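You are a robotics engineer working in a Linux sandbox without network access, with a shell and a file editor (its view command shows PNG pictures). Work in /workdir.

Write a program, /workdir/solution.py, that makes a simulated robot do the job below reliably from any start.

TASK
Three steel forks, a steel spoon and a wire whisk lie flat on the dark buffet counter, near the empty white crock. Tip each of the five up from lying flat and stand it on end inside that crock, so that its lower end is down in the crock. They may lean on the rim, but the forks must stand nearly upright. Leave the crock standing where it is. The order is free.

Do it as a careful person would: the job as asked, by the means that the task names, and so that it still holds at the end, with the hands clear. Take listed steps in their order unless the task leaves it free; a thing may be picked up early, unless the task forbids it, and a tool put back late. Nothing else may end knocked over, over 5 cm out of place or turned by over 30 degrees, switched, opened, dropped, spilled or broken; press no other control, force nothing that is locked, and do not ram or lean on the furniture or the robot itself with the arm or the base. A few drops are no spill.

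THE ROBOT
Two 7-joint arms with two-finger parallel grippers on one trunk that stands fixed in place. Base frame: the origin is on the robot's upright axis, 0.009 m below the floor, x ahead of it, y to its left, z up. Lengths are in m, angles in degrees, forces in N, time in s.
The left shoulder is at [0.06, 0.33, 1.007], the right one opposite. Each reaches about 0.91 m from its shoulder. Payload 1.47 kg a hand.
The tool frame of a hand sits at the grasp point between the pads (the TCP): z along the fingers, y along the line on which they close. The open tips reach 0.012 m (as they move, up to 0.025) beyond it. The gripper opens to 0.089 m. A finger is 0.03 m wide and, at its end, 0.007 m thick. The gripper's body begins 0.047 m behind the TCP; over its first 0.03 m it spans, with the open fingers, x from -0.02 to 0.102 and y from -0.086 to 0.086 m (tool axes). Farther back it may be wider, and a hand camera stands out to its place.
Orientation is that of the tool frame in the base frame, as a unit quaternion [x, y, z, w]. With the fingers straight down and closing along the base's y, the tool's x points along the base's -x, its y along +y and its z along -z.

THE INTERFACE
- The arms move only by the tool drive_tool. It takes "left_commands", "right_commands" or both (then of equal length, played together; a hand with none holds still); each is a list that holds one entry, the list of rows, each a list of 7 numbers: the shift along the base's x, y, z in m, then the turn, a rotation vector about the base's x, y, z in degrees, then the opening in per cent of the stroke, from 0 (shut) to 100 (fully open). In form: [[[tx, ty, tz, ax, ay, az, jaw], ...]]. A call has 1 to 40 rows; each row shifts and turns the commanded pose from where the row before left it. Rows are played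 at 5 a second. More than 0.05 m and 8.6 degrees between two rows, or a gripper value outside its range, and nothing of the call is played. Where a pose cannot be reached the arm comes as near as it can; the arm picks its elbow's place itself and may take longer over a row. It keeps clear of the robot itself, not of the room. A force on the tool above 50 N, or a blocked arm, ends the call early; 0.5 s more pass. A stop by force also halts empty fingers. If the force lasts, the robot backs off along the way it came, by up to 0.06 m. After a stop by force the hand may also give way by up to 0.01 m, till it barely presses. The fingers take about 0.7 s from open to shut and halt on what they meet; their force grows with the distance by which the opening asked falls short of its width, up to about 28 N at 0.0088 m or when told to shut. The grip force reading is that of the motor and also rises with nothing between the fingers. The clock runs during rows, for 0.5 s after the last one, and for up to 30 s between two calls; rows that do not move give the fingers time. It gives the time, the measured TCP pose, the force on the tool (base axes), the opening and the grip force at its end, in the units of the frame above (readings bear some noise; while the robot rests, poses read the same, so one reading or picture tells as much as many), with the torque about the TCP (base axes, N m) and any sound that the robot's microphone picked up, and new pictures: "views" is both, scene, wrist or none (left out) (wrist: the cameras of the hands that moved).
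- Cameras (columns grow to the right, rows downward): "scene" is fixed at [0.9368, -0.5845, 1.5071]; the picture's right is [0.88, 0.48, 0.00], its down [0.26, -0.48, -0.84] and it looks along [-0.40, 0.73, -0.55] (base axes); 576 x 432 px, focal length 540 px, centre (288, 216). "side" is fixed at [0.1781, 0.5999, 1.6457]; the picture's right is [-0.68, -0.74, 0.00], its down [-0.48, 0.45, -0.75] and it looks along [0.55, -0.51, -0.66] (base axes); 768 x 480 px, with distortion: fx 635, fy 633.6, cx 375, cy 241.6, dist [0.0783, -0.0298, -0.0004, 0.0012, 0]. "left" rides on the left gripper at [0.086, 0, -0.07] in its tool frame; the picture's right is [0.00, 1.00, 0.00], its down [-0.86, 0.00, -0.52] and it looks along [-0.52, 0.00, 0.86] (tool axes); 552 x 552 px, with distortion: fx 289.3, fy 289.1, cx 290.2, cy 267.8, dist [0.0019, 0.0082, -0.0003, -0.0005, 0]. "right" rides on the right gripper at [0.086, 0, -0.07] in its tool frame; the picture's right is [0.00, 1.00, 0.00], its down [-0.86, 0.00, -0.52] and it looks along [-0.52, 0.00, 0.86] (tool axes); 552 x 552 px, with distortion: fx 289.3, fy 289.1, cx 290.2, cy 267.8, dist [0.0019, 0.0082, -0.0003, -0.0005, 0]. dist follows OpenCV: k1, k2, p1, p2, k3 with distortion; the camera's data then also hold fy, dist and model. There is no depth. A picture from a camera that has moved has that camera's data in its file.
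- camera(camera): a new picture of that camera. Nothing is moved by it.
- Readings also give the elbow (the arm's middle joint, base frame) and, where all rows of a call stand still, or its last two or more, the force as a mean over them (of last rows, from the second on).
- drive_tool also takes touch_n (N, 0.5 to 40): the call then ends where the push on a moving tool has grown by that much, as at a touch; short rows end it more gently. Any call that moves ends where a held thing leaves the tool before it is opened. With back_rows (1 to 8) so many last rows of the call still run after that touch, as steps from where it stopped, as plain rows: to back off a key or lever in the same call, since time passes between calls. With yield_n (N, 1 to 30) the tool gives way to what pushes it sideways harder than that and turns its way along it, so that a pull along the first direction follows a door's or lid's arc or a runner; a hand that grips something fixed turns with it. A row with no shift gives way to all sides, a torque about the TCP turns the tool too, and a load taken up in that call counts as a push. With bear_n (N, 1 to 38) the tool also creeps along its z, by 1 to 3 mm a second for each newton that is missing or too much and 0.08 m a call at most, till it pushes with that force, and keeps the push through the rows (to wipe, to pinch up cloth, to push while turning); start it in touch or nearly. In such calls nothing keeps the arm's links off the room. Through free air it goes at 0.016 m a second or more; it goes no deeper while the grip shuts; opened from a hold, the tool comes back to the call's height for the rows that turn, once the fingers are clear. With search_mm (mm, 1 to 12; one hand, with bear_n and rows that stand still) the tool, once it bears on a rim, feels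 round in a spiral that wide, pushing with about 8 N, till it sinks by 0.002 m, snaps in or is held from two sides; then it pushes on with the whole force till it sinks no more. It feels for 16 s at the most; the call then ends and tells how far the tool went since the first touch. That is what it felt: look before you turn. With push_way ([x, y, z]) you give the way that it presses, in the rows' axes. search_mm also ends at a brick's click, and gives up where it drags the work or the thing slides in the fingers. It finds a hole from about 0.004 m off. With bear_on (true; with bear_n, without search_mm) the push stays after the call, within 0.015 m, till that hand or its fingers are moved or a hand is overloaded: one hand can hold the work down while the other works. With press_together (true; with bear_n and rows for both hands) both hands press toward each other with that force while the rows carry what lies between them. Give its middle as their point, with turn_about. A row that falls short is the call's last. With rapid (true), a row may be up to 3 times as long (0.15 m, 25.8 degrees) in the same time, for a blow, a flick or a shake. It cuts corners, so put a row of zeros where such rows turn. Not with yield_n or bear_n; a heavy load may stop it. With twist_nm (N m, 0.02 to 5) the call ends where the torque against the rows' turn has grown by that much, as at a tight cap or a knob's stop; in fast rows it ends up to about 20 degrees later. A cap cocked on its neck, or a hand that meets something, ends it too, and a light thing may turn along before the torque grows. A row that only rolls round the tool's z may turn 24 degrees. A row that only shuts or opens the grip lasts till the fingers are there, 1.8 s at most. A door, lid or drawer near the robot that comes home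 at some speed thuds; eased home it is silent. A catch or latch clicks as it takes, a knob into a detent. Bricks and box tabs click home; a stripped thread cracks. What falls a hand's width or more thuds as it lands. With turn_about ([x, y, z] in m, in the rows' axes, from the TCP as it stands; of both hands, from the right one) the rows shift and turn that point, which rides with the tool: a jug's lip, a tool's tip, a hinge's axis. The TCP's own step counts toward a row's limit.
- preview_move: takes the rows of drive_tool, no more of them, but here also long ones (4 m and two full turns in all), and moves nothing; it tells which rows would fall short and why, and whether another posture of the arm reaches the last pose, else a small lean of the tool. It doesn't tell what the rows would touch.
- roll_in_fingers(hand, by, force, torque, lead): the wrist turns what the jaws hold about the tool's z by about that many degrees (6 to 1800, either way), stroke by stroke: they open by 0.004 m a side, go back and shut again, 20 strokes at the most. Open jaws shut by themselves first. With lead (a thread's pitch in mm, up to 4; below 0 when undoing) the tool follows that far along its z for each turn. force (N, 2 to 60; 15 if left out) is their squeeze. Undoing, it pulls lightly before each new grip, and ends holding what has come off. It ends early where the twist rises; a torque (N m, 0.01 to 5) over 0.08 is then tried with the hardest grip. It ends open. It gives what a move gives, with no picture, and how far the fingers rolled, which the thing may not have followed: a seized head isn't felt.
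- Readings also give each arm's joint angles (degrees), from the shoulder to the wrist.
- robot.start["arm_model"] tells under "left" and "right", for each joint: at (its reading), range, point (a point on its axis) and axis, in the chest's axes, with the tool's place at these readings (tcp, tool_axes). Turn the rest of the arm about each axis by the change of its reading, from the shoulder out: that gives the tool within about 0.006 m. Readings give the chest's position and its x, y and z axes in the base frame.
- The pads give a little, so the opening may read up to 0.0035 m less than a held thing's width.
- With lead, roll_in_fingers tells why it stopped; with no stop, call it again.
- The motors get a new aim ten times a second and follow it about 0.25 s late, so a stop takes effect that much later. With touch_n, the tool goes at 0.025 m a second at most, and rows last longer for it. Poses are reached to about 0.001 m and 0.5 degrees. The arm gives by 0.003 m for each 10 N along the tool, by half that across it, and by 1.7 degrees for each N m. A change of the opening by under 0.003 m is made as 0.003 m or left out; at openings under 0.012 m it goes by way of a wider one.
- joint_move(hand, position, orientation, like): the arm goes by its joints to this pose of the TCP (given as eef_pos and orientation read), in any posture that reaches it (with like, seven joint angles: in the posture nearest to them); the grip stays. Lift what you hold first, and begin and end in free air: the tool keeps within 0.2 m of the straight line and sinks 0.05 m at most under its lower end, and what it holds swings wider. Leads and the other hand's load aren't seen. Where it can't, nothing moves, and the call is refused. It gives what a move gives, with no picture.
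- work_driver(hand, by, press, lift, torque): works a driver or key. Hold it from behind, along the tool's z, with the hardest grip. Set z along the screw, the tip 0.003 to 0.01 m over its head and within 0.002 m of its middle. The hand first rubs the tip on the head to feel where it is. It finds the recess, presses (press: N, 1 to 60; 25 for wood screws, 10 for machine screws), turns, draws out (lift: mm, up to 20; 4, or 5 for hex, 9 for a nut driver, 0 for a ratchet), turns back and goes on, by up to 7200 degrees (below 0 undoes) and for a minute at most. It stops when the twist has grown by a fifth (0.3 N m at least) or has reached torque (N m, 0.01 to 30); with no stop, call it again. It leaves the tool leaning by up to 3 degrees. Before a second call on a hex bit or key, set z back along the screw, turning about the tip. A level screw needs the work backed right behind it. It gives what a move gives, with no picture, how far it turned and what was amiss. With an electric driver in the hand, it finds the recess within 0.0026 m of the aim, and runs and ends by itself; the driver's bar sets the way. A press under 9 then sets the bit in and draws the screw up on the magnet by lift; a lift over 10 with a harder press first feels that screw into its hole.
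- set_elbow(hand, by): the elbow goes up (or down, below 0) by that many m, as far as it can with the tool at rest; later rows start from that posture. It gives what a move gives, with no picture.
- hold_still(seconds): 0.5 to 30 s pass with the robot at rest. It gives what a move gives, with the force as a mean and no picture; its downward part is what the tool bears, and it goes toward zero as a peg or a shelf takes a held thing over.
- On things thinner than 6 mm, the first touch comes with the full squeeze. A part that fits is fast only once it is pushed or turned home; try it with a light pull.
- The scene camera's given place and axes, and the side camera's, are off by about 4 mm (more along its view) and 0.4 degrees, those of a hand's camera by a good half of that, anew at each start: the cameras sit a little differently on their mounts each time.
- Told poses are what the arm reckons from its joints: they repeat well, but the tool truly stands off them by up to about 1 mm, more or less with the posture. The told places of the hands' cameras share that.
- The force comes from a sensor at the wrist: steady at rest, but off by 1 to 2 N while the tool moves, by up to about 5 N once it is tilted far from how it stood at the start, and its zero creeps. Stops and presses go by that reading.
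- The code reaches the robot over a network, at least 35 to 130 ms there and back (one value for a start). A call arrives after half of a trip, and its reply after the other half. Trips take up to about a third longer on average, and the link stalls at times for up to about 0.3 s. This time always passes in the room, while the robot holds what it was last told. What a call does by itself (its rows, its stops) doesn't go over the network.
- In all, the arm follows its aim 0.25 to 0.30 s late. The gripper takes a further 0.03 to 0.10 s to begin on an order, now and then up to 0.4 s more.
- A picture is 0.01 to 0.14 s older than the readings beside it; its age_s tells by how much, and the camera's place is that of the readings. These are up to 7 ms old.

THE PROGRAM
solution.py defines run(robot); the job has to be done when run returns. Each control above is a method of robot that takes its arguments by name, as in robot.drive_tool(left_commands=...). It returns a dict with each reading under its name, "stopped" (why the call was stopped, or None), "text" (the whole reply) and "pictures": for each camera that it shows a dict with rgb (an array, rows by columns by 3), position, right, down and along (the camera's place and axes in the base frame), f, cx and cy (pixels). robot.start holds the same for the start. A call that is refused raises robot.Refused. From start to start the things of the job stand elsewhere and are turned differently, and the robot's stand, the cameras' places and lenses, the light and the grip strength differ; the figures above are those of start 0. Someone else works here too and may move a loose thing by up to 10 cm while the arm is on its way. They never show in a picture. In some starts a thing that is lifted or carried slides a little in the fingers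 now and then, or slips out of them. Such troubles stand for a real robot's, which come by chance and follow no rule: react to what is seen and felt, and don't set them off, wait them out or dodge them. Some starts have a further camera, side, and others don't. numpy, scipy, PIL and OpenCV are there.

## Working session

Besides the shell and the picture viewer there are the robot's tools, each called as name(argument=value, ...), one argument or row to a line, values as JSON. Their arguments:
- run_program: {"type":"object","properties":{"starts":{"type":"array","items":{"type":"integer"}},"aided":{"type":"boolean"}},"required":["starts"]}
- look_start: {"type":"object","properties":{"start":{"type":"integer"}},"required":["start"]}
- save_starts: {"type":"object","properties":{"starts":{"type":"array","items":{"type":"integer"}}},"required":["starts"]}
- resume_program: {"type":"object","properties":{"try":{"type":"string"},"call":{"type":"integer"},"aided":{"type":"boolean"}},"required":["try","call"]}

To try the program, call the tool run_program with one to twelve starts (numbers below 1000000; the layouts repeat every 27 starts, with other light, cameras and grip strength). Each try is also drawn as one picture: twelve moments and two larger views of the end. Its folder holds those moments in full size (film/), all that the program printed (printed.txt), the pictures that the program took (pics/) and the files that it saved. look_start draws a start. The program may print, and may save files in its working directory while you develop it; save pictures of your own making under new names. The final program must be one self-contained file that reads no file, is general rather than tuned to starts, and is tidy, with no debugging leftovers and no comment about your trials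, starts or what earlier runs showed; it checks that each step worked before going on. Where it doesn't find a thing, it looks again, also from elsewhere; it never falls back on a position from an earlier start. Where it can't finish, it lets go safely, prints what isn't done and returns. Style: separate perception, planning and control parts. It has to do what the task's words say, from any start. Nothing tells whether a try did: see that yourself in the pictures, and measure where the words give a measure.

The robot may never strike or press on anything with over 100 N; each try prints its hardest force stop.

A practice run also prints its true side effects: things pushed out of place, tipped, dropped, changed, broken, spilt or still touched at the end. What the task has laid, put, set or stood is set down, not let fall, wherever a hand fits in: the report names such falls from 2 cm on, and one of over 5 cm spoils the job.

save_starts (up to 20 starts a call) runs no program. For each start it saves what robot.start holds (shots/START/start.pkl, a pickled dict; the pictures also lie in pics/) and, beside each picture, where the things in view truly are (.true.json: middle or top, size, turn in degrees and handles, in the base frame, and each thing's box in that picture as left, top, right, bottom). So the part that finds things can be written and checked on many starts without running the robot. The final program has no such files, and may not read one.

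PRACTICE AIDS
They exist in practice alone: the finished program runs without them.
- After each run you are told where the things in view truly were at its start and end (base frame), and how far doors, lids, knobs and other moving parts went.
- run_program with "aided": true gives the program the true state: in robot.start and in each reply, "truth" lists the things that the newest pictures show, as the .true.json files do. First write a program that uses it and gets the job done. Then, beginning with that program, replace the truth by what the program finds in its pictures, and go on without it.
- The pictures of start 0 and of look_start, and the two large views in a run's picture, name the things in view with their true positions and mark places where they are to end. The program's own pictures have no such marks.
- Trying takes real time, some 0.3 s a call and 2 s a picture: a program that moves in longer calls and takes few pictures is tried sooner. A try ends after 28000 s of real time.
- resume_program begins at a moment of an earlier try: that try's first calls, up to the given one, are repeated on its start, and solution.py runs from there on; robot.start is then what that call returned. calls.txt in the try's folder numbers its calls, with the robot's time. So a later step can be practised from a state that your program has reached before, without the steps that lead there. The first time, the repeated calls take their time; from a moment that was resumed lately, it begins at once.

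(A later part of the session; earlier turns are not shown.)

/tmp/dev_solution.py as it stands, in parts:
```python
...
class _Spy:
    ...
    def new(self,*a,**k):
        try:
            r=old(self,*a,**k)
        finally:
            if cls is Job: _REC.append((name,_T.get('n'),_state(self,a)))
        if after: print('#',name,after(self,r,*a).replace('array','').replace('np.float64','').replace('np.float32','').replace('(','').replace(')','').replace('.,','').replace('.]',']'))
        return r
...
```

run_program(
  starts=[1188,1189,1190,1191,1192,1193,1194,1195,1196,1197,1198,1199],
)

```text
start 1188: the program ran to its end; ended at 476 s after 240 calls; force stops 0; side effects: none; picture: runs/059_start1188/film.png
truly, at the start (base frame, m): fork middle [0.743, -0.01, 0.866], turned -2.0 degrees; crock top [0.882, 0.067, 0.865], turned -3.0 degrees; fork middle [0.702, 0.076, 0.866], turned -3.0 degrees; fork middle [0.706, 0.146, 0.866], turned -3.0 degrees; spoon middle [0.725, -0.112, 0.866], turned 20.0 degrees; cutlery crock middle [0.882, 0.067, 0.927], turned -3.0 degrees; whisk middle [0.762, 0.3, 0.886], turned -149.0 degrees
truly, at the end (base frame, m): fork middle [0.839, 0.076, 0.949], turned -19.0 degrees; crock top [0.882, 0.067, 0.865], turned -3.0 degrees; fork middle [0.859, 0.101, 0.949], turned -49.0 degrees; fork middle [0.854, 0.036, 0.949], turned -7.0 degrees; spoon middle [0.905, 0.038, 0.946], turned 159.0 degrees; cutlery crock middle [0.882, 0.067, 0.927], turned -3.0 degrees; whisk middle [0.913, 0.095, 1.008], turned 30.0 degrees; serving tongs middle [0.639, -0.365, 0.902], turned -89.0 degrees; bread loaf middle [0.743, -0.288, 0.923], turned -90.0 degrees; bread loaf middle [0.733, -0.464, 0.923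], turned -90.0 degrees; bread board middle [0.688, -0.374, 0.873], turned -89.0 degrees
truly, parts that move: milk jug lid turns from 0 (shut) to 85 (open) degrees: -0 at the start, -0 to -0 on the way, -0 at the end; cereal-side toaster cancel button slides from 0 (shut) to 2 (open) mm: -0 at the start, -0 to -0 on the way, -0 at the end; cereal-side toaster browning dial turns from 0 (shut) to 250 (open) degrees: 100 at the start, 100 to 100 on the way, 100 at the end; granola dispenser knob turns from 0 (shut) to 360 (open) degrees: -0 at the start, -0 to -0 on the way, -0 at the end; oat rings dispenser knob turns from 0 (shut) to 360 (open) degrees: -0 at the start, -0 to -0 on the way, -0 at the end; cereal cabinet drawer slides from 0 (shut) to 400 (open) mm: 0 at the start, 0 to 0 on the way, 0 at the end; corn flakes dispenser knob turns from 0 (shut) to 360 (open) degrees: -0 at the start, -0 to -0 on the way, -0 at the end; cereal-side toaster lever slides from 0 (shut) to 76 (open) mm: -0 at the start, -0 to -0 on the way, -0 at the end
Looking again: the fork is no longer where it was
All five stand in the crock

start 1189: the program ran to its end; ended at 741 s after 341 calls; force stops 0; side effects: none; picture: runs/059_start1189/film.png
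truly, at the start (base frame, m): fork middle [0.669, 0.014, 0.855], turned 178.0 degrees; fork middle [0.649, 0.102, 0.855], turned -3.0 degrees; fork middle [0.643, 0.17, 0.855], turned -26.0 degrees; spoon middle [0.67, -0.075, 0.855], turned 4.0 degrees; cutlery crock middle [0.829, 0.093, 0.916], turned -3.0 degrees; whisk middle [0.711, 0.313, 0.875], turned -168.0 degrees; serving tongs middle [0.586, -0.34, 0.892], turned -89.0 degrees
truly, at the end (base frame, m): fork middle [0.788, 0.102, 0.938], turned -17.0 degrees; fork middle [0.798, 0.063, 0.938], turned 34.0 degrees; fork middle [0.813, 0.131, 0.938], turned -64.0 degrees; spoon middle [0.846, 0.057, 0.936], turned 119.0 degrees; cutlery crock middle [0.829, 0.093, 0.916], turned -3.0 degrees; whisk middle [0.86, 0.116, 0.999], turned 33.0 degrees; serving tongs middle [0.586, -0.34, 0.892], turned -89.0 degrees; bread loaf middle [0.69, -0.263, 0.913], turned -90.0 degrees; bread loaf middle [0.681, -0.438, 0.913], turned -90.0 degrees; bread board middle [0.636, -0.348, 0.863], turned -89.0 degrees
truly, parts that move: milk jug lid turns from 0 (shut) to 85 (open) degrees: -0 at the start, -0 to -0 on the way, -0 at the end; cereal-side toaster cancel button slides from 0 (shut) to 2 (open) mm: -0 at the start, -0 to -0 on the way, -0 at the end; cereal-side toaster browning dial turns from 0 (shut) to 250 (open) degrees: 100 at the start, 100 to 100 on the way, 100 at the end; granola dispenser knob turns from 0 (shut) to 360 (open) degrees: -0 at the start, -0 to -0 on the way, -0 at the end; oat rings dispenser knob turns from 0 (shut) to 360 (open) degrees: -0 at the start, -0 to -0 on the way, -0 at the end; cereal cabinet drawer slides from 0 (shut) to 400 (open) mm: 0 at the start, 0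 to 0 on the way, 0 at the end; corn flakes dispenser knob turns from 0 (shut) to 360 (open) degrees: -0 at the start, -0 to -0 on the way, -0 at the end; cereal-side toaster lever slides from 0 (shut) to 76 (open) mm: -0 at the start, -0 to -0 on the way, -0 at the end
Looking again: the spoon is no longer where it was
Looking again: the fingers did not come down on the counter
Looking again: the fingers did not come down on the counter
Looking again: the fingers did not come down on the counter
All five stand in the crock

start 1190: the program ran to its end; ended at 530 s after 261 calls; force stops 0; side effects: none; picture: runs/059_start1190/film.png
truly, at the start (base frame, m): fork middle [0.636, 0.09, 0.862], turned -3.0 degrees; fork middle [0.64, 0.16, 0.862], turned -3.0 degrees; fork middle [0.658, 0.259, 0.862], turned -133.0 degrees; spoon middle [0.706, -0.003, 0.862], turned 5.0 degrees; cutlery crock middle [0.82, 0.15, 0.923], turned -3.0 degrees; whisk middle [0.712, 0.406, 0.882], turned -17.0 degrees
truly, at the end (base frame, m): fork middle [0.806, 0.192, 0.945], turned -62.0 degrees; fork middle [0.784, 0.127, 0.945], turned 36.0 degrees; fork middle [0.779, 0.163, 0.946], turned -16.0 degrees; spoon middle [0.839, 0.12, 0.943], turned 118.0 degrees; cutlery crock middle [0.82, 0.15, 0.923], turned -3.0 degrees; whisk middle [0.849, 0.179, 1.006], turned 15.0 degrees; serving tongs middle [0.575, -0.281, 0.898], turned -89.0 degrees; bread loaf middle [0.669, -0.38, 0.919], turned -90.0 degrees; butter portion middle [0.891, -0.504, 1.202], turned -94.0 degrees; bread loaf middle [0.679, -0.205, 0.919], turned -90.0 degrees; bread board middle [0.624, -0.29, 0.869], turned -89.0 degrees; butter portion middle [0.953, -0.51,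 1.202], turned -96.0 degrees
truly, parts that move: milk jug lid turns from 0 (shut) to 85 (open) degrees: -0 at the start, -0 to -0 on the way, -0 at the end; cereal-side toaster cancel button slides from 0 (shut) to 2 (open) mm: -0 at the start, -0 to -0 on the way, -0 at the end; cereal-side toaster browning dial turns from 0 (shut) to 250 (open) degrees: 100 at the start, 100 to 100 on the way, 100 at the end; granola dispenser knob turns from 0 (shut) to 360 (open) degrees: -0 at the start, -0 to -0 on the way, -0 at the end; oat rings dispenser knob turns from 0 (shut) to 360 (open) degrees: -0 at the start, -0 to -0 on the way, -0 at the end; cereal cabinet drawer slides from 0 (shut) to 400 (open) mm: 0 at the start, 0 to 0 on the way, 0 at the end; corn flakes dispenser knob turns from 0 (shut) to 360 (open) degrees: -0 at the start, -0 to -0 on the way, -0 at the end; cereal-side toaster lever slides from 0 (shut) to 76 (open) mm: -0 at the start, -0 to -0 on the way, -0 at the end
Looking again: the spoon is no longer where it was
All five stand in the crock

start 1191: the program ran to its end; ended at 450 s after 234 calls; force stops 0; side effects: none; picture: runs/059_start1191/film.png
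truly, at the start (base frame, m): fork middle [0.606, 0.072, 0.854], turned -1.0 degrees; fork middle [0.619, 0.174, 0.854], turned -2.0 degrees; fork middle [0.669, 0.272, 0.854], turned 11.0 degrees; spoon middle [0.672, -0.001, 0.855], turned 4.0 degrees; cutlery crock middle [0.78, 0.127, 0.915], turned 7.0 degrees; whisk middle [0.674, 0.343, 0.874], turned -2.0 degrees
truly, at the end (base frame, m): fork middle [0.77, 0.168, 0.937], turned -67.0 degrees; fork middle [0.74, 0.139, 0.937], turned -18.0 degrees; fork middle [0.749, 0.101, 0.936], turned 26.0 degrees; spoon middle [0.8, 0.094, 0.935], turned 111.0 degrees; cutlery crock middle [0.78, 0.127, 0.915], turned 7.0 degrees; whisk middle [0.812, 0.151, 0.998], turned 13.0 degrees; serving tongs middle [0.567, -0.269, 0.891], turned -88.0 degrees; bread loaf middle [0.664, -0.365, 0.912], turned -89.0 degrees; butter portion middle [0.89, -0.483, 1.195], turned -92.0 degrees; bread loaf middle [0.669, -0.189, 0.912], turned -89.0 degrees; bread board middle [0.617, -0.276, 0.862], turned -88.0 degrees; peanut butter portion middle [0.891, -0.544, 1.196], turned -90.0 degrees
truly, parts that move: milk jug lid turns from 0 (shut) to 85 (open) degrees: -0 at the start, -0 to -0 on the way, -0 at the end; cereal-side toaster cancel button slides from 0 (shut) to 2 (open) mm: -0 at the start, -0 to -0 on the way, -0 at the end; cereal-side toaster browning dial turns from 0 (shut) to 250 (open) degrees: 100 at the start, 100 to 100 on the way, 100 at the end; granola dispenser knob turns from 0 (shut) to 360 (open) degrees: -0 at the start, -0 to -0 on the way, -0 at the end; oat rings dispenser knob turns from 0 (shut) to 360 (open) degrees: -0 at the start, -0 to -0 on the way, -0 at the end; cereal cabinet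 drawer slides from 0 (shut) to 400 (open) mm: 0 at the start, 0 to 0 on the way, 0 at the end; corn flakes dispenser knob turns from 0 (shut) to 360 (open) degrees: -0 at the start, -0 to -0 on the way, -0 at the end; cereal-side toaster lever slides from 0 (shut) to 76 (open) mm: -0 at the start, -0 to -0 on the way, -0 at the end
All five stand in the crock

start 1192: the program ran to its end; ended at 488 s after 240 calls; force stops 0; side effects: none; picture: runs/059_start1192/film.png
truly, at the start (base frame, m): fork middle [0.553, -0.325, 0.866], turned 38.0 degrees; fork middle [0.651, -0.214, 0.866], turned -39.0 degrees; fork middle [0.695, -0.16, 0.866], turned -39.0 degrees; spoon middle [0.647, -0.417, 0.867], turned 146.0 degrees; cutlery crock middle [0.791, -0.328, 0.927], turned -39.0 degrees; whisk middle [0.807, -0.125, 0.886], turned -48.0 degrees
truly, at the end (base frame, m): fork middle [0.748, -0.325, 0.949], turned -11.0 degrees; fork middle [0.766, -0.295, 0.949], turned -32.0 degrees; fork middle [0.761, -0.353, 0.948], turned 24.0 degrees; spoon middle [0.821, -0.352, 0.947], turned 132.0 degrees; cutlery crock middle [0.791, -0.328, 0.927], turned -39.0 degrees; whisk middle [0.799, -0.284, 0.995], turned 83.0 degrees; bread loaf middle [0.47, -0.533, 0.924], turned -126.0 degrees; apple middle [1.011, 0.286, 1.081], turned -65.0 degrees; serving tongs middle [0.341, -0.534, 0.903], turned -125.0 degrees
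truly, parts that move: chafing dish heat dial turns from 0 (shut) to 120 (open) degrees: 0 at the start, 0 to 0 on the way, 0 at the end; chafing dish lid turns from 0 (shut) to 68 (open) degrees: -0 at the start, -0 to -0 on the way, -0 at the end; milk jug lid turns from 0 (shut) to 85 (open) degrees: -0 at the start, -0 to -0 on the way, -0 at the end; cereal-side toaster cancel button slides from 0 (shut) to 2 (open) mm: -0 at the start, -0 to -0 on the way, -0 at the end; cereal-side toaster browning dial turns from 0 (shut) to 250 (open) degrees: 100 at the start, 100 to 100 on the way, 100 at the end; granola dispenser knob turns from 0 (shut) to 360 (open) degrees: -0 at the start, -0 to -0 on the way, -0 at the end; oat rings dispenser knob turns from 0 (shut) to 360 (open) degrees: -0 at the start, -0 to -0 on the way, -0 at the end; cereal cabinet drawer slides from 0 (shut) to 400 (open) mm: 0 at the start, 0 to 0 on the way, 0 at the end
All five stand in the crock

start 1193: the program ran to its end; ended at 442 s after 227 calls; force stops 0; side effects: none; picture: runs/059_start1193/film.png
truly, at the start (base frame, m): fork middle [0.622, 0.028, 0.861], turned -6.0 degrees; fork middle [0.629, 0.098, 0.861], turned -6.0 degrees; fork middle [0.728, 0.182, 0.861], turned 39.0 degrees; spoon middle [0.609, -0.086, 0.862], turned -42.0 degrees; cutlery crock middle [0.778, 0.034, 0.922], turned -5.0 degrees; whisk middle [0.727, 0.319, 0.881], turned 167.0 degrees; serving tongs middle [0.543, -0.34, 0.898], turned -92.0 degrees; bread loaf middle [0.651, -0.268, 0.919], turned -93.0 degrees
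truly, at the end (base frame, m): fork middle [0.769, 0.076, 0.944], turned -75.0 degrees; fork middle [0.739, 0.047, 0.944], turned -23.0 degrees; fork middle [0.745, 0.008, 0.944], turned 25.0 degrees; spoon middle [0.794, -0.001, 0.942], turned 113.0 degrees; cutlery crock middle [0.778, 0.034, 0.922], turned -5.0 degrees; whisk middle [0.814, 0.03, 1.006], turned -16.0 degrees; serving tongs middle [0.543, -0.34, 0.898], turned -92.0 degrees; bread loaf middle [0.633, -0.443, 0.919], turned -93.0 degrees; bread loaf middle [0.651, -0.268, 0.919], turned -93.0 degrees; bread board middle [0.592, -0.351, 0.869], turned -92.0 degrees
truly, parts that move: milk jug lid turns from 0 (shut) to 85 (open) degrees: -0 at the start, -0 to -0 on the way, -0 at the end; cereal-side toaster cancel button slides from 0 (shut) to 2 (open) mm: -0 at the start, -0 to -0 on the way, -0 at the end; cereal-side toaster browning dial turns from 0 (shut) to 250 (open) degrees: 100 at the start, 100 to 100 on the way, 100 at the end; granola dispenser knob turns from 0 (shut) to 360 (open) degrees: -0 at the start, -0 to -0 on the way, -0 at the end; oat rings dispenser knob turns from 0 (shut) to 360 (open) degrees: -0 at the start, -0 to -0 on the way, -0 at the end; cereal cabinet drawer slides from 0 (shut) to 400 (open) mm: 0 at the start, 0 to 0 on the way, 0 at the end; corn flakes dispenser knob turns from 0 (shut) to 360 (open) degrees: -0 at the start, -0 to -0 on the way, -0 at the end; cereal-side toaster lever slides from 0 (shut) to 76 (open) mm: -0 at the start, -0 to -0 on the way, -0 at the end
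All five stand in the crock

start 1194: the program ran to its end; ended at 528 s after 274 calls; force stops 0; side effects: none; picture: runs/059_start1194/film.png
truly, at the start (base frame, m): fork middle [0.645, 0.095, 0.852], turned -4.0 degrees; crock top [0.811, 0.13, 0.851], turned 76.0 degrees; fork middle [0.649, 0.165, 0.852], turned -4.0 degrees; fork middle [0.669, 0.237, 0.852], turned -8.0 degrees; spoon middle [0.636, 0.006, 0.852], turned -4.0 degrees; cutlery crock middle [0.811, 0.13, 0.913], turned 76.0 degrees; whisk middle [0.742, 0.358, 0.872], turned 151.0 degrees; serving tongs middle [0.581, -0.276, 0.888], turned -90.0 degrees; bread loaf middle [0.686, -0.2, 0.909], turned -91.0 degrees; bread board middle [0.63, -0.285, 0.859], turned -90.0 degrees
truly, at the end (base frame, m): fork middle [0.8, 0.168, 0.934], turned -69.0 degrees; crock top [0.812, 0.129, 0.851], turned 76.0 degrees; fork middle [0.782, 0.1, 0.934], turned 28.0 degrees; fork middle [0.772, 0.139, 0.934], turned -17.0 degrees; spoon middle [0.833, 0.098, 0.933], turned 125.0 degrees; cutlery crock middle [0.812, 0.129, 0.913], turned 76.0 degrees; whisk middle [0.844, 0.147, 0.996], turned 21.0 degrees; serving tongs middle [0.581, -0.276, 0.888], turned -90.0 degrees; bread loaf middle [0.674, -0.376, 0.909], turned -91.0 degrees; bread loaf middle [0.686, -0.2, 0.909], turned -91.0 degrees; bread board middle [0.63, -0.285, 0.859], turned -90.0 degrees
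truly, parts that move: milk jug lid turns from 0 (shut) to 85 (open) degrees: -0 at the start, -0 to -0 on the way, -0 at the end; cereal-side toaster cancel button slides from 0 (shut) to 2 (open) mm: -0 at the start, -0 to -0 on the way, -0 at the end; cereal-side toaster browning dial turns from 0 (shut) to 250 (open) degrees: 100 at the start, 100 to 100 on the way, 100 at the end; granola dispenser knob turns from 0 (shut) to 360 (open) degrees: -0 at the start, -0 to -0 on the way, -0 at the end; oat rings dispenser knob turns from 0 (shut) to 360 (open) degrees: -0 at the start, -0 to -0 on the way, -0 at the end; cereal cabinet drawer slides from 0 (shut) to 400 (open) mm: 35.8 at the start, 35.8 to 35.8 on the way, 35.8 at the end; corn flakes dispenser knob turns from 0 (shut) to 360 (open) degrees: -0 at the start, -0 to -0 on the way, -0 at the end; cereal-side toaster lever slides from 0 (shut) to 76 (open) mm: -0 at the start, -0 to -0 on the way, -0 at the end
Looking again: the spoon is no longer where it was
Looking again: the fork did not come up with the fingers
All five stand in the crock

start 1195: the program ran to its end; ended at 438 s after 232 calls; force stops 0; side effects: none; picture: runs/059_start1195/film.png
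truly, at the start (base frame, m): fork middle [0.647, 0.239, 0.848], turned -3.0 degrees; fork middle [0.614, 0.325, 0.848], turned 7.0 degrees; fork middle [0.606, 0.395, 0.848], turned 7.0 degrees; spoon middle [0.656, 0.121, 0.848], turned 23.0 degrees; cutlery crock middle [0.793, 0.347, 0.909], turned 7.0 degrees; whisk middle [0.644, 0.5, 0.868], turned 7.0 degrees
truly, at the end (base frame, m): fork middle [0.772, 0.382, 0.931], turned -57.0 degrees; fork middle [0.772, 0.313, 0.93], turned 51.0 degrees; fork middle [0.752, 0.348, 0.931], turned -5.0 degrees; spoon middle [0.823, 0.324, 0.929], turned 137.0 degrees; cutlery crock middle [0.793, 0.347, 0.909], turned 7.0 degrees; whisk middle [0.82, 0.377, 0.992], turned 17.0 degrees; butter portion middle [0.978, -0.285, 1.188], turned -84.0 degrees; bread loaf middle [0.737, -0.202, 0.905], turned -80.0 degrees; serving tongs middle [0.627, -0.12, 0.884], turned -79.0 degrees; bread loaf middle [0.717, -0.027, 0.905], turned -80.0 degrees; peanut butter portion middle [0.987, -0.345, 1.189], turned -82.0 degrees; bread board middle [0.677, -0.12, 0.855], turned -79.0 degrees; butter portion middle [1.039, -0.28, 1.188], turned -86.0 degrees; cream cheese portion middle [0.992, -0.405, 1.191], turned -84.0 degrees; peanut butter portion middle [1.046, -0.339, 1.189], turned -81.0 degrees; cereal-side toaster browning dial middle [0.841, -0.041, 0.879], turned to 100.0 degrees (shut 0.0, open 250.0)
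truly, parts that move: cereal-side toaster browning dial turns from 0 (shut) to 250 (open) degrees: 100 at the start, 100 to 100 on the way, 100 at the end; milk jug lid turns from 0 (shut) to 85 (open) degrees: -0 at the start, -0 to -0 on the way, -0 at the end; cereal-side toaster cancel button slides from 0 (shut) to 2 (open) mm: -0 at the start, -0 to -0 on the way, -0 at the end; oat rings dispenser knob turns from 0 (shut) to 360 (open) degrees: -0 at the start, -0 to -0 on the way, -0 at the end; granola dispenser knob turns from 0 (shut) to 360 (open) degrees: -0 at the start, -0 to -0 on the way, -0 at the end; cereal cabinet drawer slides from 0 (shut) to 400 (open) mm: 0 at the start, 0 to 0 on the way, 0 at the end; corn flakes dispenser knob turns from 0 (shut) to 360 (open) degrees: -0 at the start, -0 to -0 on the way, -0 at the end; cereal-side toaster lever slides from 0 (shut) to 76 (open) mm: -0 at the start, -0 to -0 on the way, -0 at the end
All five stand in the crock

start 1196: the program ran to its end; ended at 541 s after 261 calls; force stops 0; side effects: none; picture: runs/059_start1196/film.png
truly, at the start (base frame, m): fork middle [0.532, -0.383, 0.859], turned 125.0 degrees; crock top [0.701, -0.444, 0.858], turned -47.0 degrees; fork middle [0.577, -0.313, 0.859], turned -47.0 degrees; fork middle [0.718, -0.312, 0.859], turned -44.0 degrees; spoon middle [0.517, -0.505, 0.859], turned -44.0 degrees; cutlery crock middle [0.701, -0.444, 0.92], turned -47.0 degrees; whisk middle [0.79, -0.217, 0.879], turned -73.0 degrees
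truly, at the end (base frame, m): fork middle [0.681, -0.408, 0.941], turned -65.0 degrees; fork middle [0.675, -0.476, 0.942], turned 0.0 degrees; fork middle [0.658, -0.438, 0.942], turned -32.0 degrees; spoon middle [0.723, -0.474, 0.939], turned 144.0 degrees; cutlery crock middle [0.701, -0.444, 0.92], turned -47.0 degrees; whisk middle [0.734, -0.412, 1.0], turned 27.0 degrees; apple middle [1.001, 0.134, 1.073], turned -72.0 degrees
truly, parts that move: chafing dish lid turns from 0 (shut) to 68 (open) degrees: -0 at the start, -0 to -0 on the way, -0 at the end; chafing dish heat dial turns from 0 (shut) to 120 (open) degrees: 0 at the start, 0 to 0 on the way, 0 at the end; milk jug lid turns from 0 (shut) to 85 (open) degrees: -0 at the start, -0 to -0 on the way, -0 at the end; cereal-side toaster cancel button slides from 0 (shut) to 2 (open) mm: -0 at the start, -0 to -0 on the way, -0 at the end; cereal-side toaster browning dial turns from 0 (shut) to 250 (open) degrees: 100 at the start, 100 to 100 on the way, 100 at the end; granola dispenser knob turns from 0 (shut) to 360 (open) degrees: -0 at the start, -0 to -0 on the way, -0 at the end; oat rings dispenser knob turns from 0 (shut) to 360 (open) degrees: -0 at the start, -0 to -0 on the way, -0 at the end; cereal cabinet drawer slides from 0 (shut) to 400 (open) mm: 0 at the start, 0 to 0 on the way, 0 at the end
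Looking again: stopped in row 14 (right hand): the held thing left the tool; the commanded pose is now the measured one
All five stand in the crock

start 1197: the program ran to its end; ended at 419 s after 228 calls; force stops 0; side effects: none; picture: runs/059_start1197/film.png
truly, at the start (base frame, m): fork middle [0.623, 0.153, 0.849], turned 18.0 degrees; fork middle [0.618, 0.242, 0.849], turned 6.0 degrees; fork middle [0.611, 0.312, 0.849], turned 6.0 degrees; spoon middle [0.697, 0.038, 0.849], turned 4.0 degrees; cutlery crock middle [0.798, 0.261, 0.91], turned 6.0 degrees; whisk middle [0.651, 0.417, 0.869], turned 6.0 degrees
truly, at the end (base frame, m): fork middle [0.756, 0.261, 0.931], turned -7.0 degrees; fork middle [0.778, 0.223, 0.932], turned 47.0 degrees; fork middle [0.779, 0.298, 0.931], turned -55.0 degrees; spoon middle [0.824, 0.232, 0.93], turned 133.0 degrees; cutlery crock middle [0.797, 0.26, 0.91], turned 6.0 degrees; whisk middle [0.821, 0.295, 0.991], turned 51.0 degrees; serving tongs middle [0.624, -0.204, 0.885], turned -80.0 degrees; bread loaf middle [0.732, -0.287, 0.906], turned -81.0 degrees; bread loaf middle [0.715, -0.112, 0.906], turned -81.0 degrees; butter portion middle [0.971, -0.374, 1.189], turned -85.0 degrees; bread board middle [0.674, -0.204, 0.856], turned -80.0 degrees; peanut butter portion middle [0.98, -0.435, 1.19], turned -83.0 degrees
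truly, parts that move: milk jug lid turns from 0 (shut) to 85 (open) degrees: -0 at the start, -0 to -0 on the way, -0 at the end; cereal-side toaster cancel button slides from 0 (shut) to 2 (open) mm: -0 at the start, -0 to -0 on the way, -0 at the end; cereal-side toaster browning dial turns from 0 (shut) to 250 (open) degrees: 100 at the start, 100 to 100 on the way, 100 at the end; granola dispenser knob turns from 0 (shut) to 360 (open) degrees: -0 at the start, -0 to -0 on the way, -0 at the end; oat rings dispenser knob turns from 0 (shut) to 360 (open) degrees: -0 at the start, -0 to -0 on the way, -0 at the end; cereal cabinet drawer slides from 0 (shut) to 400 (open) mm: 0 at the start, 0 to 0 on the way, 0 at the end; corn flakes dispenser knob turns from 0 (shut) to 360 (open) degrees: -0 at the start, -0 to -0 on the way, -0 at the end; cereal-side toaster lever slides from 0 (shut) to 76 (open) mm: -0 at the start, -0 to -0 on the way, -0 at the end
All five stand in the crock

start 1198: the program ran to its end; ended at 512 s after 259 calls; force stops 0; side effects: none; picture: runs/059_start1198/film.png
truly, at the start (base frame, m): fork middle [0.605, 0.049, 0.853], turned -17.0 degrees; fork middle [0.612, 0.137, 0.853], turned -4.0 degrees; fork middle [0.667, 0.231, 0.853], turned 178.0 degrees; spoon middle [0.642, -0.049, 0.853], turned 153.0 degrees; cutlery crock middle [0.777, 0.078, 0.914], turned -90.0 degrees; whisk middle [0.674, 0.345, 0.873], turned -166.0 degrees; serving tongs middle [0.542, -0.304, 0.889], turned -90.0 degrees; bread loaf middle [0.647, -0.228, 0.91], turned -91.0 degrees
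truly, at the end (base frame, m): fork middle [0.778, 0.113, 0.932], turned -84.0 degrees; fork middle [0.737, 0.089, 0.937], turned 164.0 degrees; fork middle [0.782, 0.103, 0.931], turned -168.0 degrees; spoon middle [0.796, 0.044, 0.934], turned 123.0 degrees; cutlery crock middle [0.777, 0.078, 0.914], turned -90.0 degrees; whisk middle [0.814, 0.088, 0.997], turned 26.0 degrees; serving tongs middle [0.542, -0.304, 0.889], turned -90.0 degrees; bread loaf middle [0.635, -0.404, 0.91], turned -91.0 degrees; butter portion middle [0.856, -0.531, 1.193], turned -95.0 degrees; bread loaf middle [0.647, -0.228, 0.91], turned -91.0 degrees; bread board middle [0.591, -0.313, 0.86], turned -90.0 degrees; peanut butter portion middle [0.854, -0.591, 1.194], turned -93.0 degrees
truly, parts that move: milk jug lid turns from 0 (shut) to 85 (open) degrees: -0 at the start, -0 to -0 on the way, -0 at the end; cereal-side toaster cancel button slides from 0 (shut) to 2 (open) mm: -0 at the start, -0 to -0 on the way, -0 at the end; cereal-side toaster browning dial turns from 0 (shut) to 250 (open) degrees: 100 at the start, 100 to 100 on the way, 100 at the end; granola dispenser knob turns from 0 (shut) to 360 (open) degrees: -0 at the start, -0 to -0 on the way, -0 at the end; oat rings dispenser knob turns from 0 (shut) to 360 (open) degrees: -0 at the start, -0 to -0 on the way, -0 at the end; cereal cabinet drawer slides from 0 (shut) to 400 (open) mm: 0 at the start, 0 to 0 on the way, 0 at the end; corn flakes dispenser knob turns from 0 (shut) to 360 (open) degrees: -0 at the start, -0 to -0 on the way, -0 at the end; cereal-side toaster lever slides from 0 (shut) to 76 (open) mm: -0 at the start, -0 to -0 on the way, -0 at the end
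All five stand in the crock

start 1199: the program ran to its end; ended at 477 s after 241 calls; force stops 0; side effects: none; picture: runs/059_start1199/film.png
truly, at the start (base frame, m): fork middle [0.673, 0.209, 0.859], turned -175.0 degrees; fork middle [0.603, 0.283, 0.859], turned 5.0 degrees; fork middle [0.597, 0.353, 0.859], turned 5.0 degrees; spoon middle [0.706, 0.103, 0.859], turned -6.0 degrees; cutlery crock middle [0.782, 0.297, 0.92], turned 5.0 degrees; whisk middle [0.632, 0.487, 0.879], turned -25.0 degrees
truly, at the end (base frame, m): fork middle [0.76, 0.333, 0.942], turned -51.0 degrees; fork middle [0.76, 0.262, 0.942], turned 48.0 degrees; fork middle [0.741, 0.297, 0.941], turned -13.0 degrees; spoon middle [0.809, 0.27, 0.94], turned 133.0 degrees; cutlery crock middle [0.782, 0.297, 0.92], turned 5.0 degrees; whisk middle [0.817, 0.334, 1.001], turned 87.0 degrees; butter portion middle [0.943, -0.341, 1.2], turned -86.0 degrees; bread loaf middle [0.706, -0.249, 0.917], turned -82.0 degrees; serving tongs middle [0.599, -0.163, 0.896], turned -81.0 degrees; bread loaf middle [0.692, -0.073, 0.917], turned -82.0 degrees; peanut butter portion middle [0.95, -0.402, 1.201], turned -84.0 degrees; bread board middle [0.649, -0.165, 0.867], turned -81.0 degrees; butter portion middle [1.004, -0.338, 1.199], turned -88.0 degrees; cream cheese portion middle [0.953, -0.462, 1.203], turned -86.0 degrees; butter portion middle [0.968, -0.339, 1.05], turned -88.0 degrees
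truly, parts that move: milk jug lid turns from 0 (shut) to 85 (open) degrees: -0 at the start, -0 to -0 on the way, -0 at the end; cereal-side toaster cancel button slides from 0 (shut) to 2 (open) mm: -0 at the start, -0 to -0 on the way, -0 at the end; cereal-side toaster browning dial turns from 0 (shut) to 250 (open) degrees: 100 at the start, 100 to 100 on the way, 100 at the end; oat rings dispenser knob turns from 0 (shut) to 360 (open) degrees: -0 at the start, -0 to -0 on the way, -0 at the end; granola dispenser knob turns from 0 (shut) to 360 (open) degrees: -0 at the start, -0 to -0 on the way, -0 at the end; corn flakes dispenser knob turns from 0 (shut) to 360 (open) degrees: -0 at the start, -0 to -0 on the way, -0 at the end; cereal cabinet drawer slides from 0 (shut) to 400 (open) mm: 0 at the start, 0 to 0 on the way, 0 at the end; cereal-side toaster lever slides from 0 (shut) to 76 (open) mm: -0 at the start, -0 to -0 on the way, -0 at the end
Looking again: the whisk is no longer where it was
All five stand in the crock
```

View /workdir/runs/059_start1198/film.png

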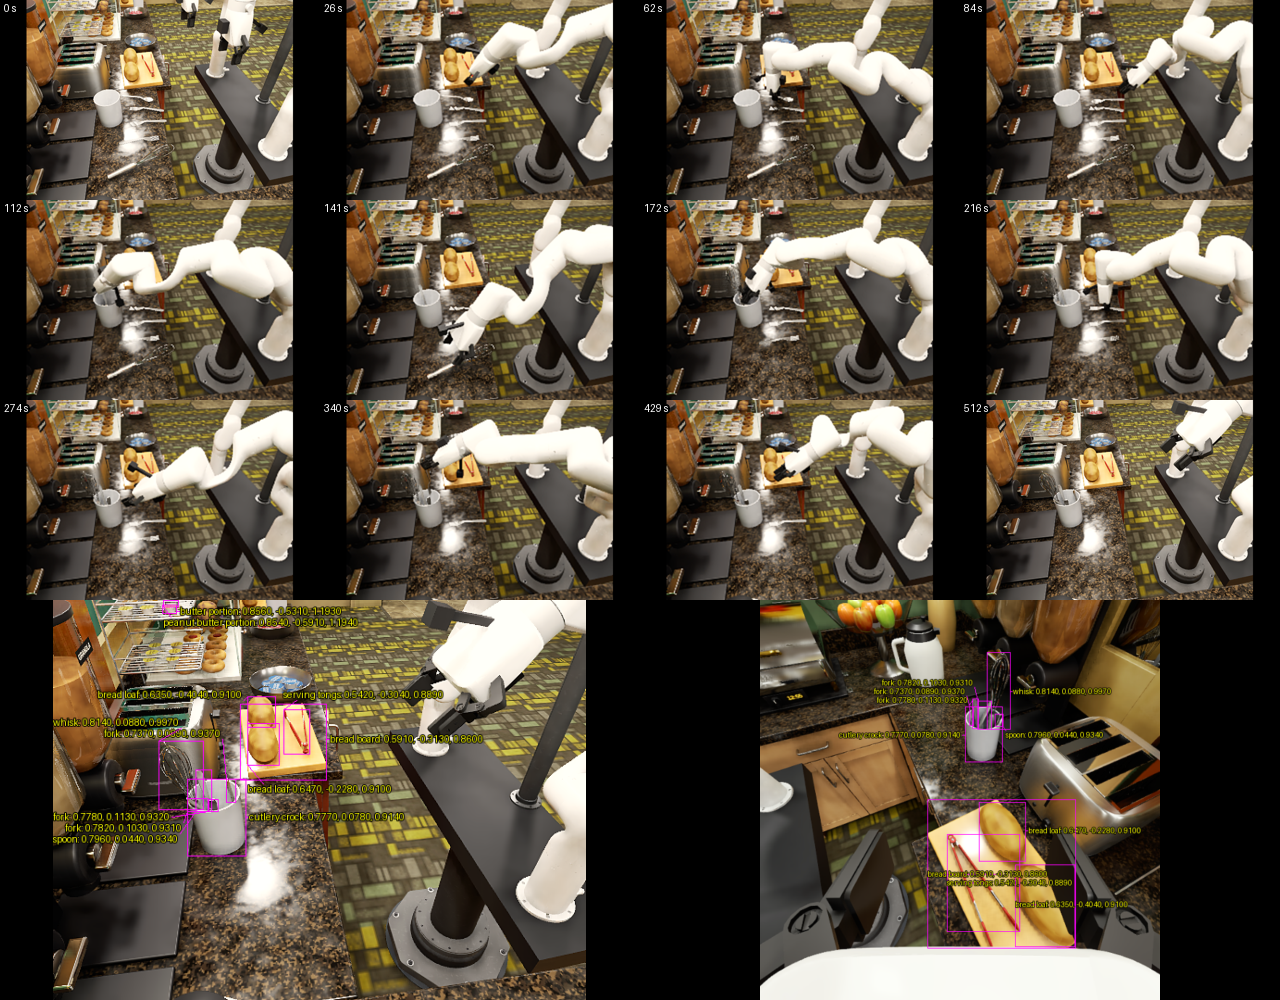

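```bash
cd /workdir && ls runs/059_start1198/pics | grep png | tr '\n' ' '; ls runs/059_start1198/film; cut -c1-220 runs/059_start1198/calls.txt | sed -n 120,262p
```

```text
000_left.png 000_right.png 000_scene.png 000_side.png 002_left.png 005_right.png 007_right.png 010_left.png 012_left.png 014_left.png 017_left.png 018_right.png 022_left.png 026_left.png 033_left.png 053_left.png 062_left.png 065_right.png 066_left.png 080_left.png 084_left.png 088_left.png 098_left.png 101_right.png 102_left.png 116_left.png 119_left.png 125_left.png 142_left.png 150_left.png 153_right.png 154_left.png 166_left.png 169_left.png 174_left.png 191_left.png 199_left.png 202_right.png 203_left.png 207_right.png 208_left.png 213_right.png 214_left.png 220_right.png 221_left.png 226_right.png 227_left.png 233_right.png 234_left.png 246_left.png 249_left.png 255_left.png 271_left.png 278_left.png 281_right.png 283_left.png 296_left.png 299_left.png 00_0s.png
01_26s.png
02_62s.png
03_84s.png
04_112s.png
05_141s.png
06_172s.png
07_216s.png
08_274s.png
09_340s.png
10_429s.png
11_512s.png
120 243.0 s drive_tool
121 243.8 s drive_tool
122 244.1 s preview_move
123 246.9 s drive_tool
124 247.7 s drive_tool
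125 248.7 s drive_tool
126 255.4 s drive_tool
127 259.0 s drive_tool
128 259.8 s drive_tool
129 262.0 s drive_tool
130 263.6 s drive_tool
131 265.1 s drive_tool
132 268.3 s drive_tool
133 272.5 s joint_move
134 274.1 s drive_tool
135 274.9 s drive_tool
136 276.8 s joint_move
137 277.9 s joint_move
138 278.7 s drive_tool
139 280.9 s drive_tool
140 281.0 s preview_move
141 285.5 s drive_tool
142 287.3 s drive_tool
143 288.1 s drive_tool
144 290.4 s drive_tool
145 293.2 s drive_tool
146 295.6 s drive_tool
147 296.8 s drive_tool
148 298.2 s drive_tool
149 298.3 s preview_move
150 304.1 s drive_tool
151 306.3 s drive_tool
152 307.7 s drive_tool
153 309.3 s drive_tool
154 309.8 s preview_move
155 315.8 s drive_tool
156 317.2 s drive_tool
157 319.0 s drive_tool
158 319.8 s drive_tool
159 321.7 s drive_tool
160 323.3 s drive_tool
161 324.6 s drive_tool
162 326.0 s drive_tool
163 326.3 s preview_move
164 332.5 s drive_tool
165 333.3 s drive_tool
166 333.8 s preview_move
167 337.2 s drive_tool
168 338.0 s drive_tool
169 338.9 s drive_tool
170 340.4 s preview_move
171 343.2 s drive_tool
172 344.0 s drive_tool
173 344.9 s drive_tool
174 350.9 s drive_tool
175 353.9 s drive_tool
176 354.9 s preview_move
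177 356.3 s drive_tool
178 357.1 s drive_tool
179 358.0 s drive_tool
180 364.1 s drive_tool
181 367.1 s drive_tool
182 367.9 s preview_move
183 369.5 s drive_tool
184 370.3 s drive_tool
185 371.2 s drive_tool
186 377.0 s drive_tool
187 380.0 s drive_tool
188 380.9 s preview_move
189 382.3 s drive_tool
190 383.1 s drive_tool
191 384.0 s drive_tool
192 390.1 s drive_tool
193 393.1 s drive_tool
194 394.0 s preview_move
195 395.6 s drive_tool
196 396.4 s drive_tool
197 397.3 s drive_tool
198 404.0 s drive_tool
199 407.9 s drive_tool
200 408.6 s drive_tool
201 410.1 s drive_tool
202 412.0 s drive_tool
203 413.4 s drive_tool
204 416.4 s drive_tool
205 418.6 s joint_move
206 420.8 s joint_move
207 422.4 s drive_tool
208 423.1 s drive_tool
209 425.0 s joint_move
210 426.2 s joint_move
211 427.0 s drive_tool
212 429.2 s drive_tool
213 429.3 s preview_move
214 433.3 s drive_tool
215 435.1 s drive_tool
216 435.9 s drive_tool
217 438.2 s drive_tool
218 441.1 s drive_tool
219 443.3 s drive_tool
220 444.5 s drive_tool
221 445.9 s drive_tool
222 446.0 s preview_move
223 447.4 s drive_tool
224 449.6 s drive_tool
225 451.2 s drive_tool
226 452.6 s drive_tool
227 453.1 s preview_move
228 455.3 s drive_tool
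229 456.7 s drive_tool
230 458.5 s drive_tool
231 459.3 s drive_tool
232 461.3 s drive_tool
233 462.9 s drive_tool
234 464.1 s drive_tool
235 465.5 s drive_tool
236 465.8 s preview_move
237 471.9 s drive_tool
238 472.8 s drive_tool
239 473.1 s preview_move
240 475.9 s drive_tool
241 476.7 s drive_tool
242 477.7 s drive_tool
243 484.5 s drive_tool
244 488.6 s drive_tool
245 489.4 s drive_tool
246 491.2 s drive_tool
247 492.9 s drive_tool
248 494.3 s drive_tool
249 497.5 s drive_tool
250 499.4 s joint_move
251 501.6 s joint_move
252 502.6 s joint_move
253 504.1 s drive_tool
254 505.0 s drive_tool
255 506.9 s joint_move
256 507.9 s joint_move
257 508.8 s drive_tool
258 510.4 s joint_move
259 512.1 s joint_move
```

```bash
cd /workdir && python - <<'E'
from PIL import Image, ImageDraw
d='runs/059_start1198/pics/'
ns=['116_left','119_left','166_left','169_left','199_left','203_left','208_left','234_left','246_left','249_left','296_left','299_left']
W=Image.new('RGB',(4*400,3*400))
for i,n in enumerate(ns):
    im=Image.open(d+n+'.png').convert('RGB').crop((120,60,460,400)).resize((400,400),Image.LANCZOS)
    ImageDraw.Draw(im).text((4,4),n,fill=(255,255,0))
    W.paste(im,(i%4*400,i//4*400))
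W.save('/tmp/m.png')
E
```

```text
(no output)
```

View /tmp/m.png

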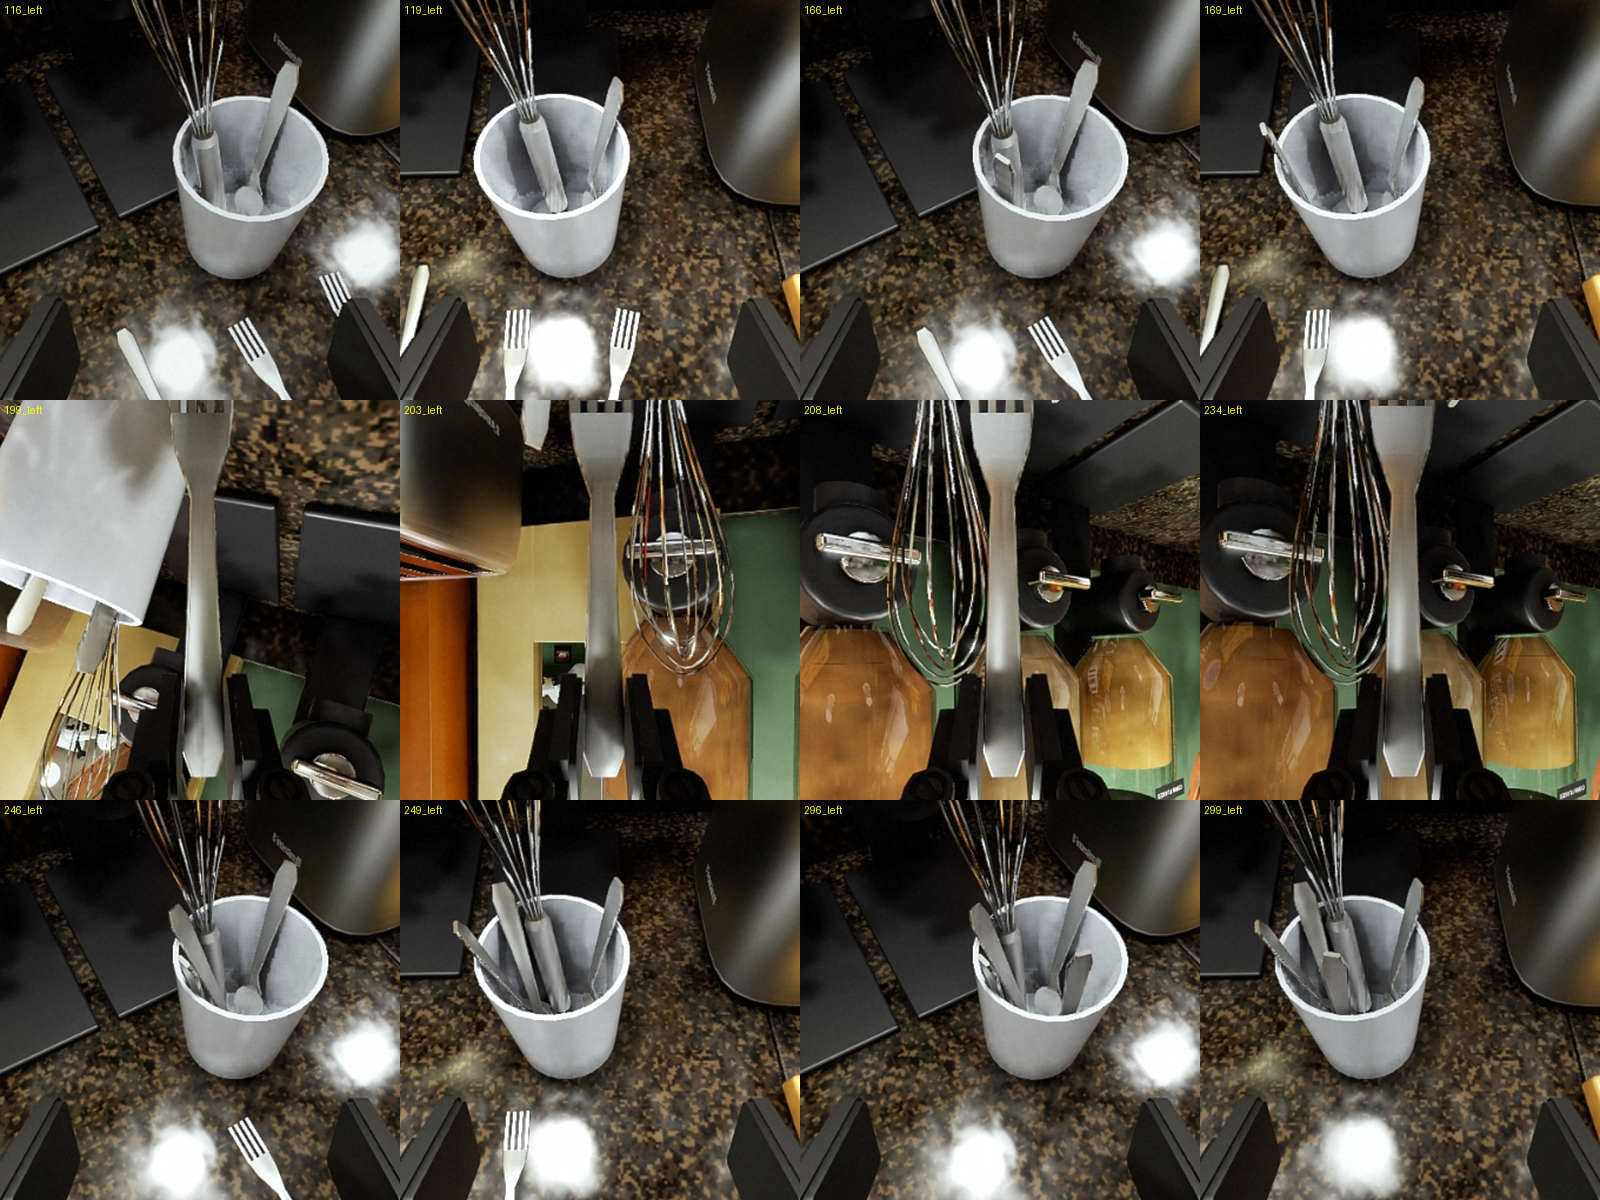

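```bash
cd /workdir && python - <<'E'
from PIL import Image, ImageDraw
d='runs/059_start1198/pics/'
ns=['150_left','154_left','199_left','203_left','278_left','283_left','153_right','202_right','207_right','213_right','233_right','281_right']
W=Image.new('RGB',(6*276,552+400))
for i,n in enumerate(ns):
    im=Image.open(d+n+'.png').convert('RGB')
    if i<6: im=im.crop((152,0,428,552))
    else: im=im.crop((240,0,378,200)).resize((276,400),Image.LANCZOS)
    ImageDraw.Draw(im).text((4,4),n,fill=(255,255,0))
    W.paste(im,(i%6*276,i//6*552))
W.save('/tmp/m.png')
E
cat runs/059_start1198/pics/203_left.json; ls dev
```

```text
{"position": [0.6446, 0.1257, 1.1139], "right": [0.3328, 0.943, 0.0009], "down": [-0.0238, 0.0074, 0.9997], "along": [0.9427, -0.3327, 0.025], "f": 289.3, "cx": 290.2, "cy": 267.8, "fy": 289.1, "dist": [0.0019, 0.0082, -0.0003, -0.0005, 0], "model": "radial", "age_s": 0.041}b.sh
base.py
cam.py
ce.py
ce2.py
ce3.py
ce4.py
ce5.py
ce6.py
cf.py
cr.py
crop.py
crop2.py
d1.py
d2.py
d3.py
e.py
e1.py
e2.py
e3.py
e4.py
e5.py
e6.py
ed.py
el.py
ev1.py
ev2.py
f.sh
final_v10.py
final_v13.py
fk.py
fw.py
fw2.py
fw3.py
fw4.py
g.sh
h.py
hd.py
held.pkl
ik.py
j1.py
kin.py
l.sh
lib0.py
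m.png
m1.png
m2.png
mont.py
o1.txt
o2.txt
p.sh
p0.py
p1.py
pl.py
prof.py
r.sh
rp.py
sh.py
src_v1
src_v10
src_v11
src_v12
src_v13
src_v2
src_v3
src_v4
src_v5
src_v6
src_v7
src_v8
src_v9
st.py
summ.py
sw.py
t1.py
t10.py
t11.py
t12.py
t13.py
t14.py
t15.py
t16.py
t17.py
t18.py
t19.py
t2.py
t20.py
t21.py
t22.py
t23.py
t24.py
t3.py
t4.py
t5.py
t6.py
t7.py
t8.py
t9.py
v1.py
v2.py
v3.py
v4.py
vl.py
wi.py
z_drop.py
z_log.py
z_rel.py
z_resume.py
z_t22.py
```

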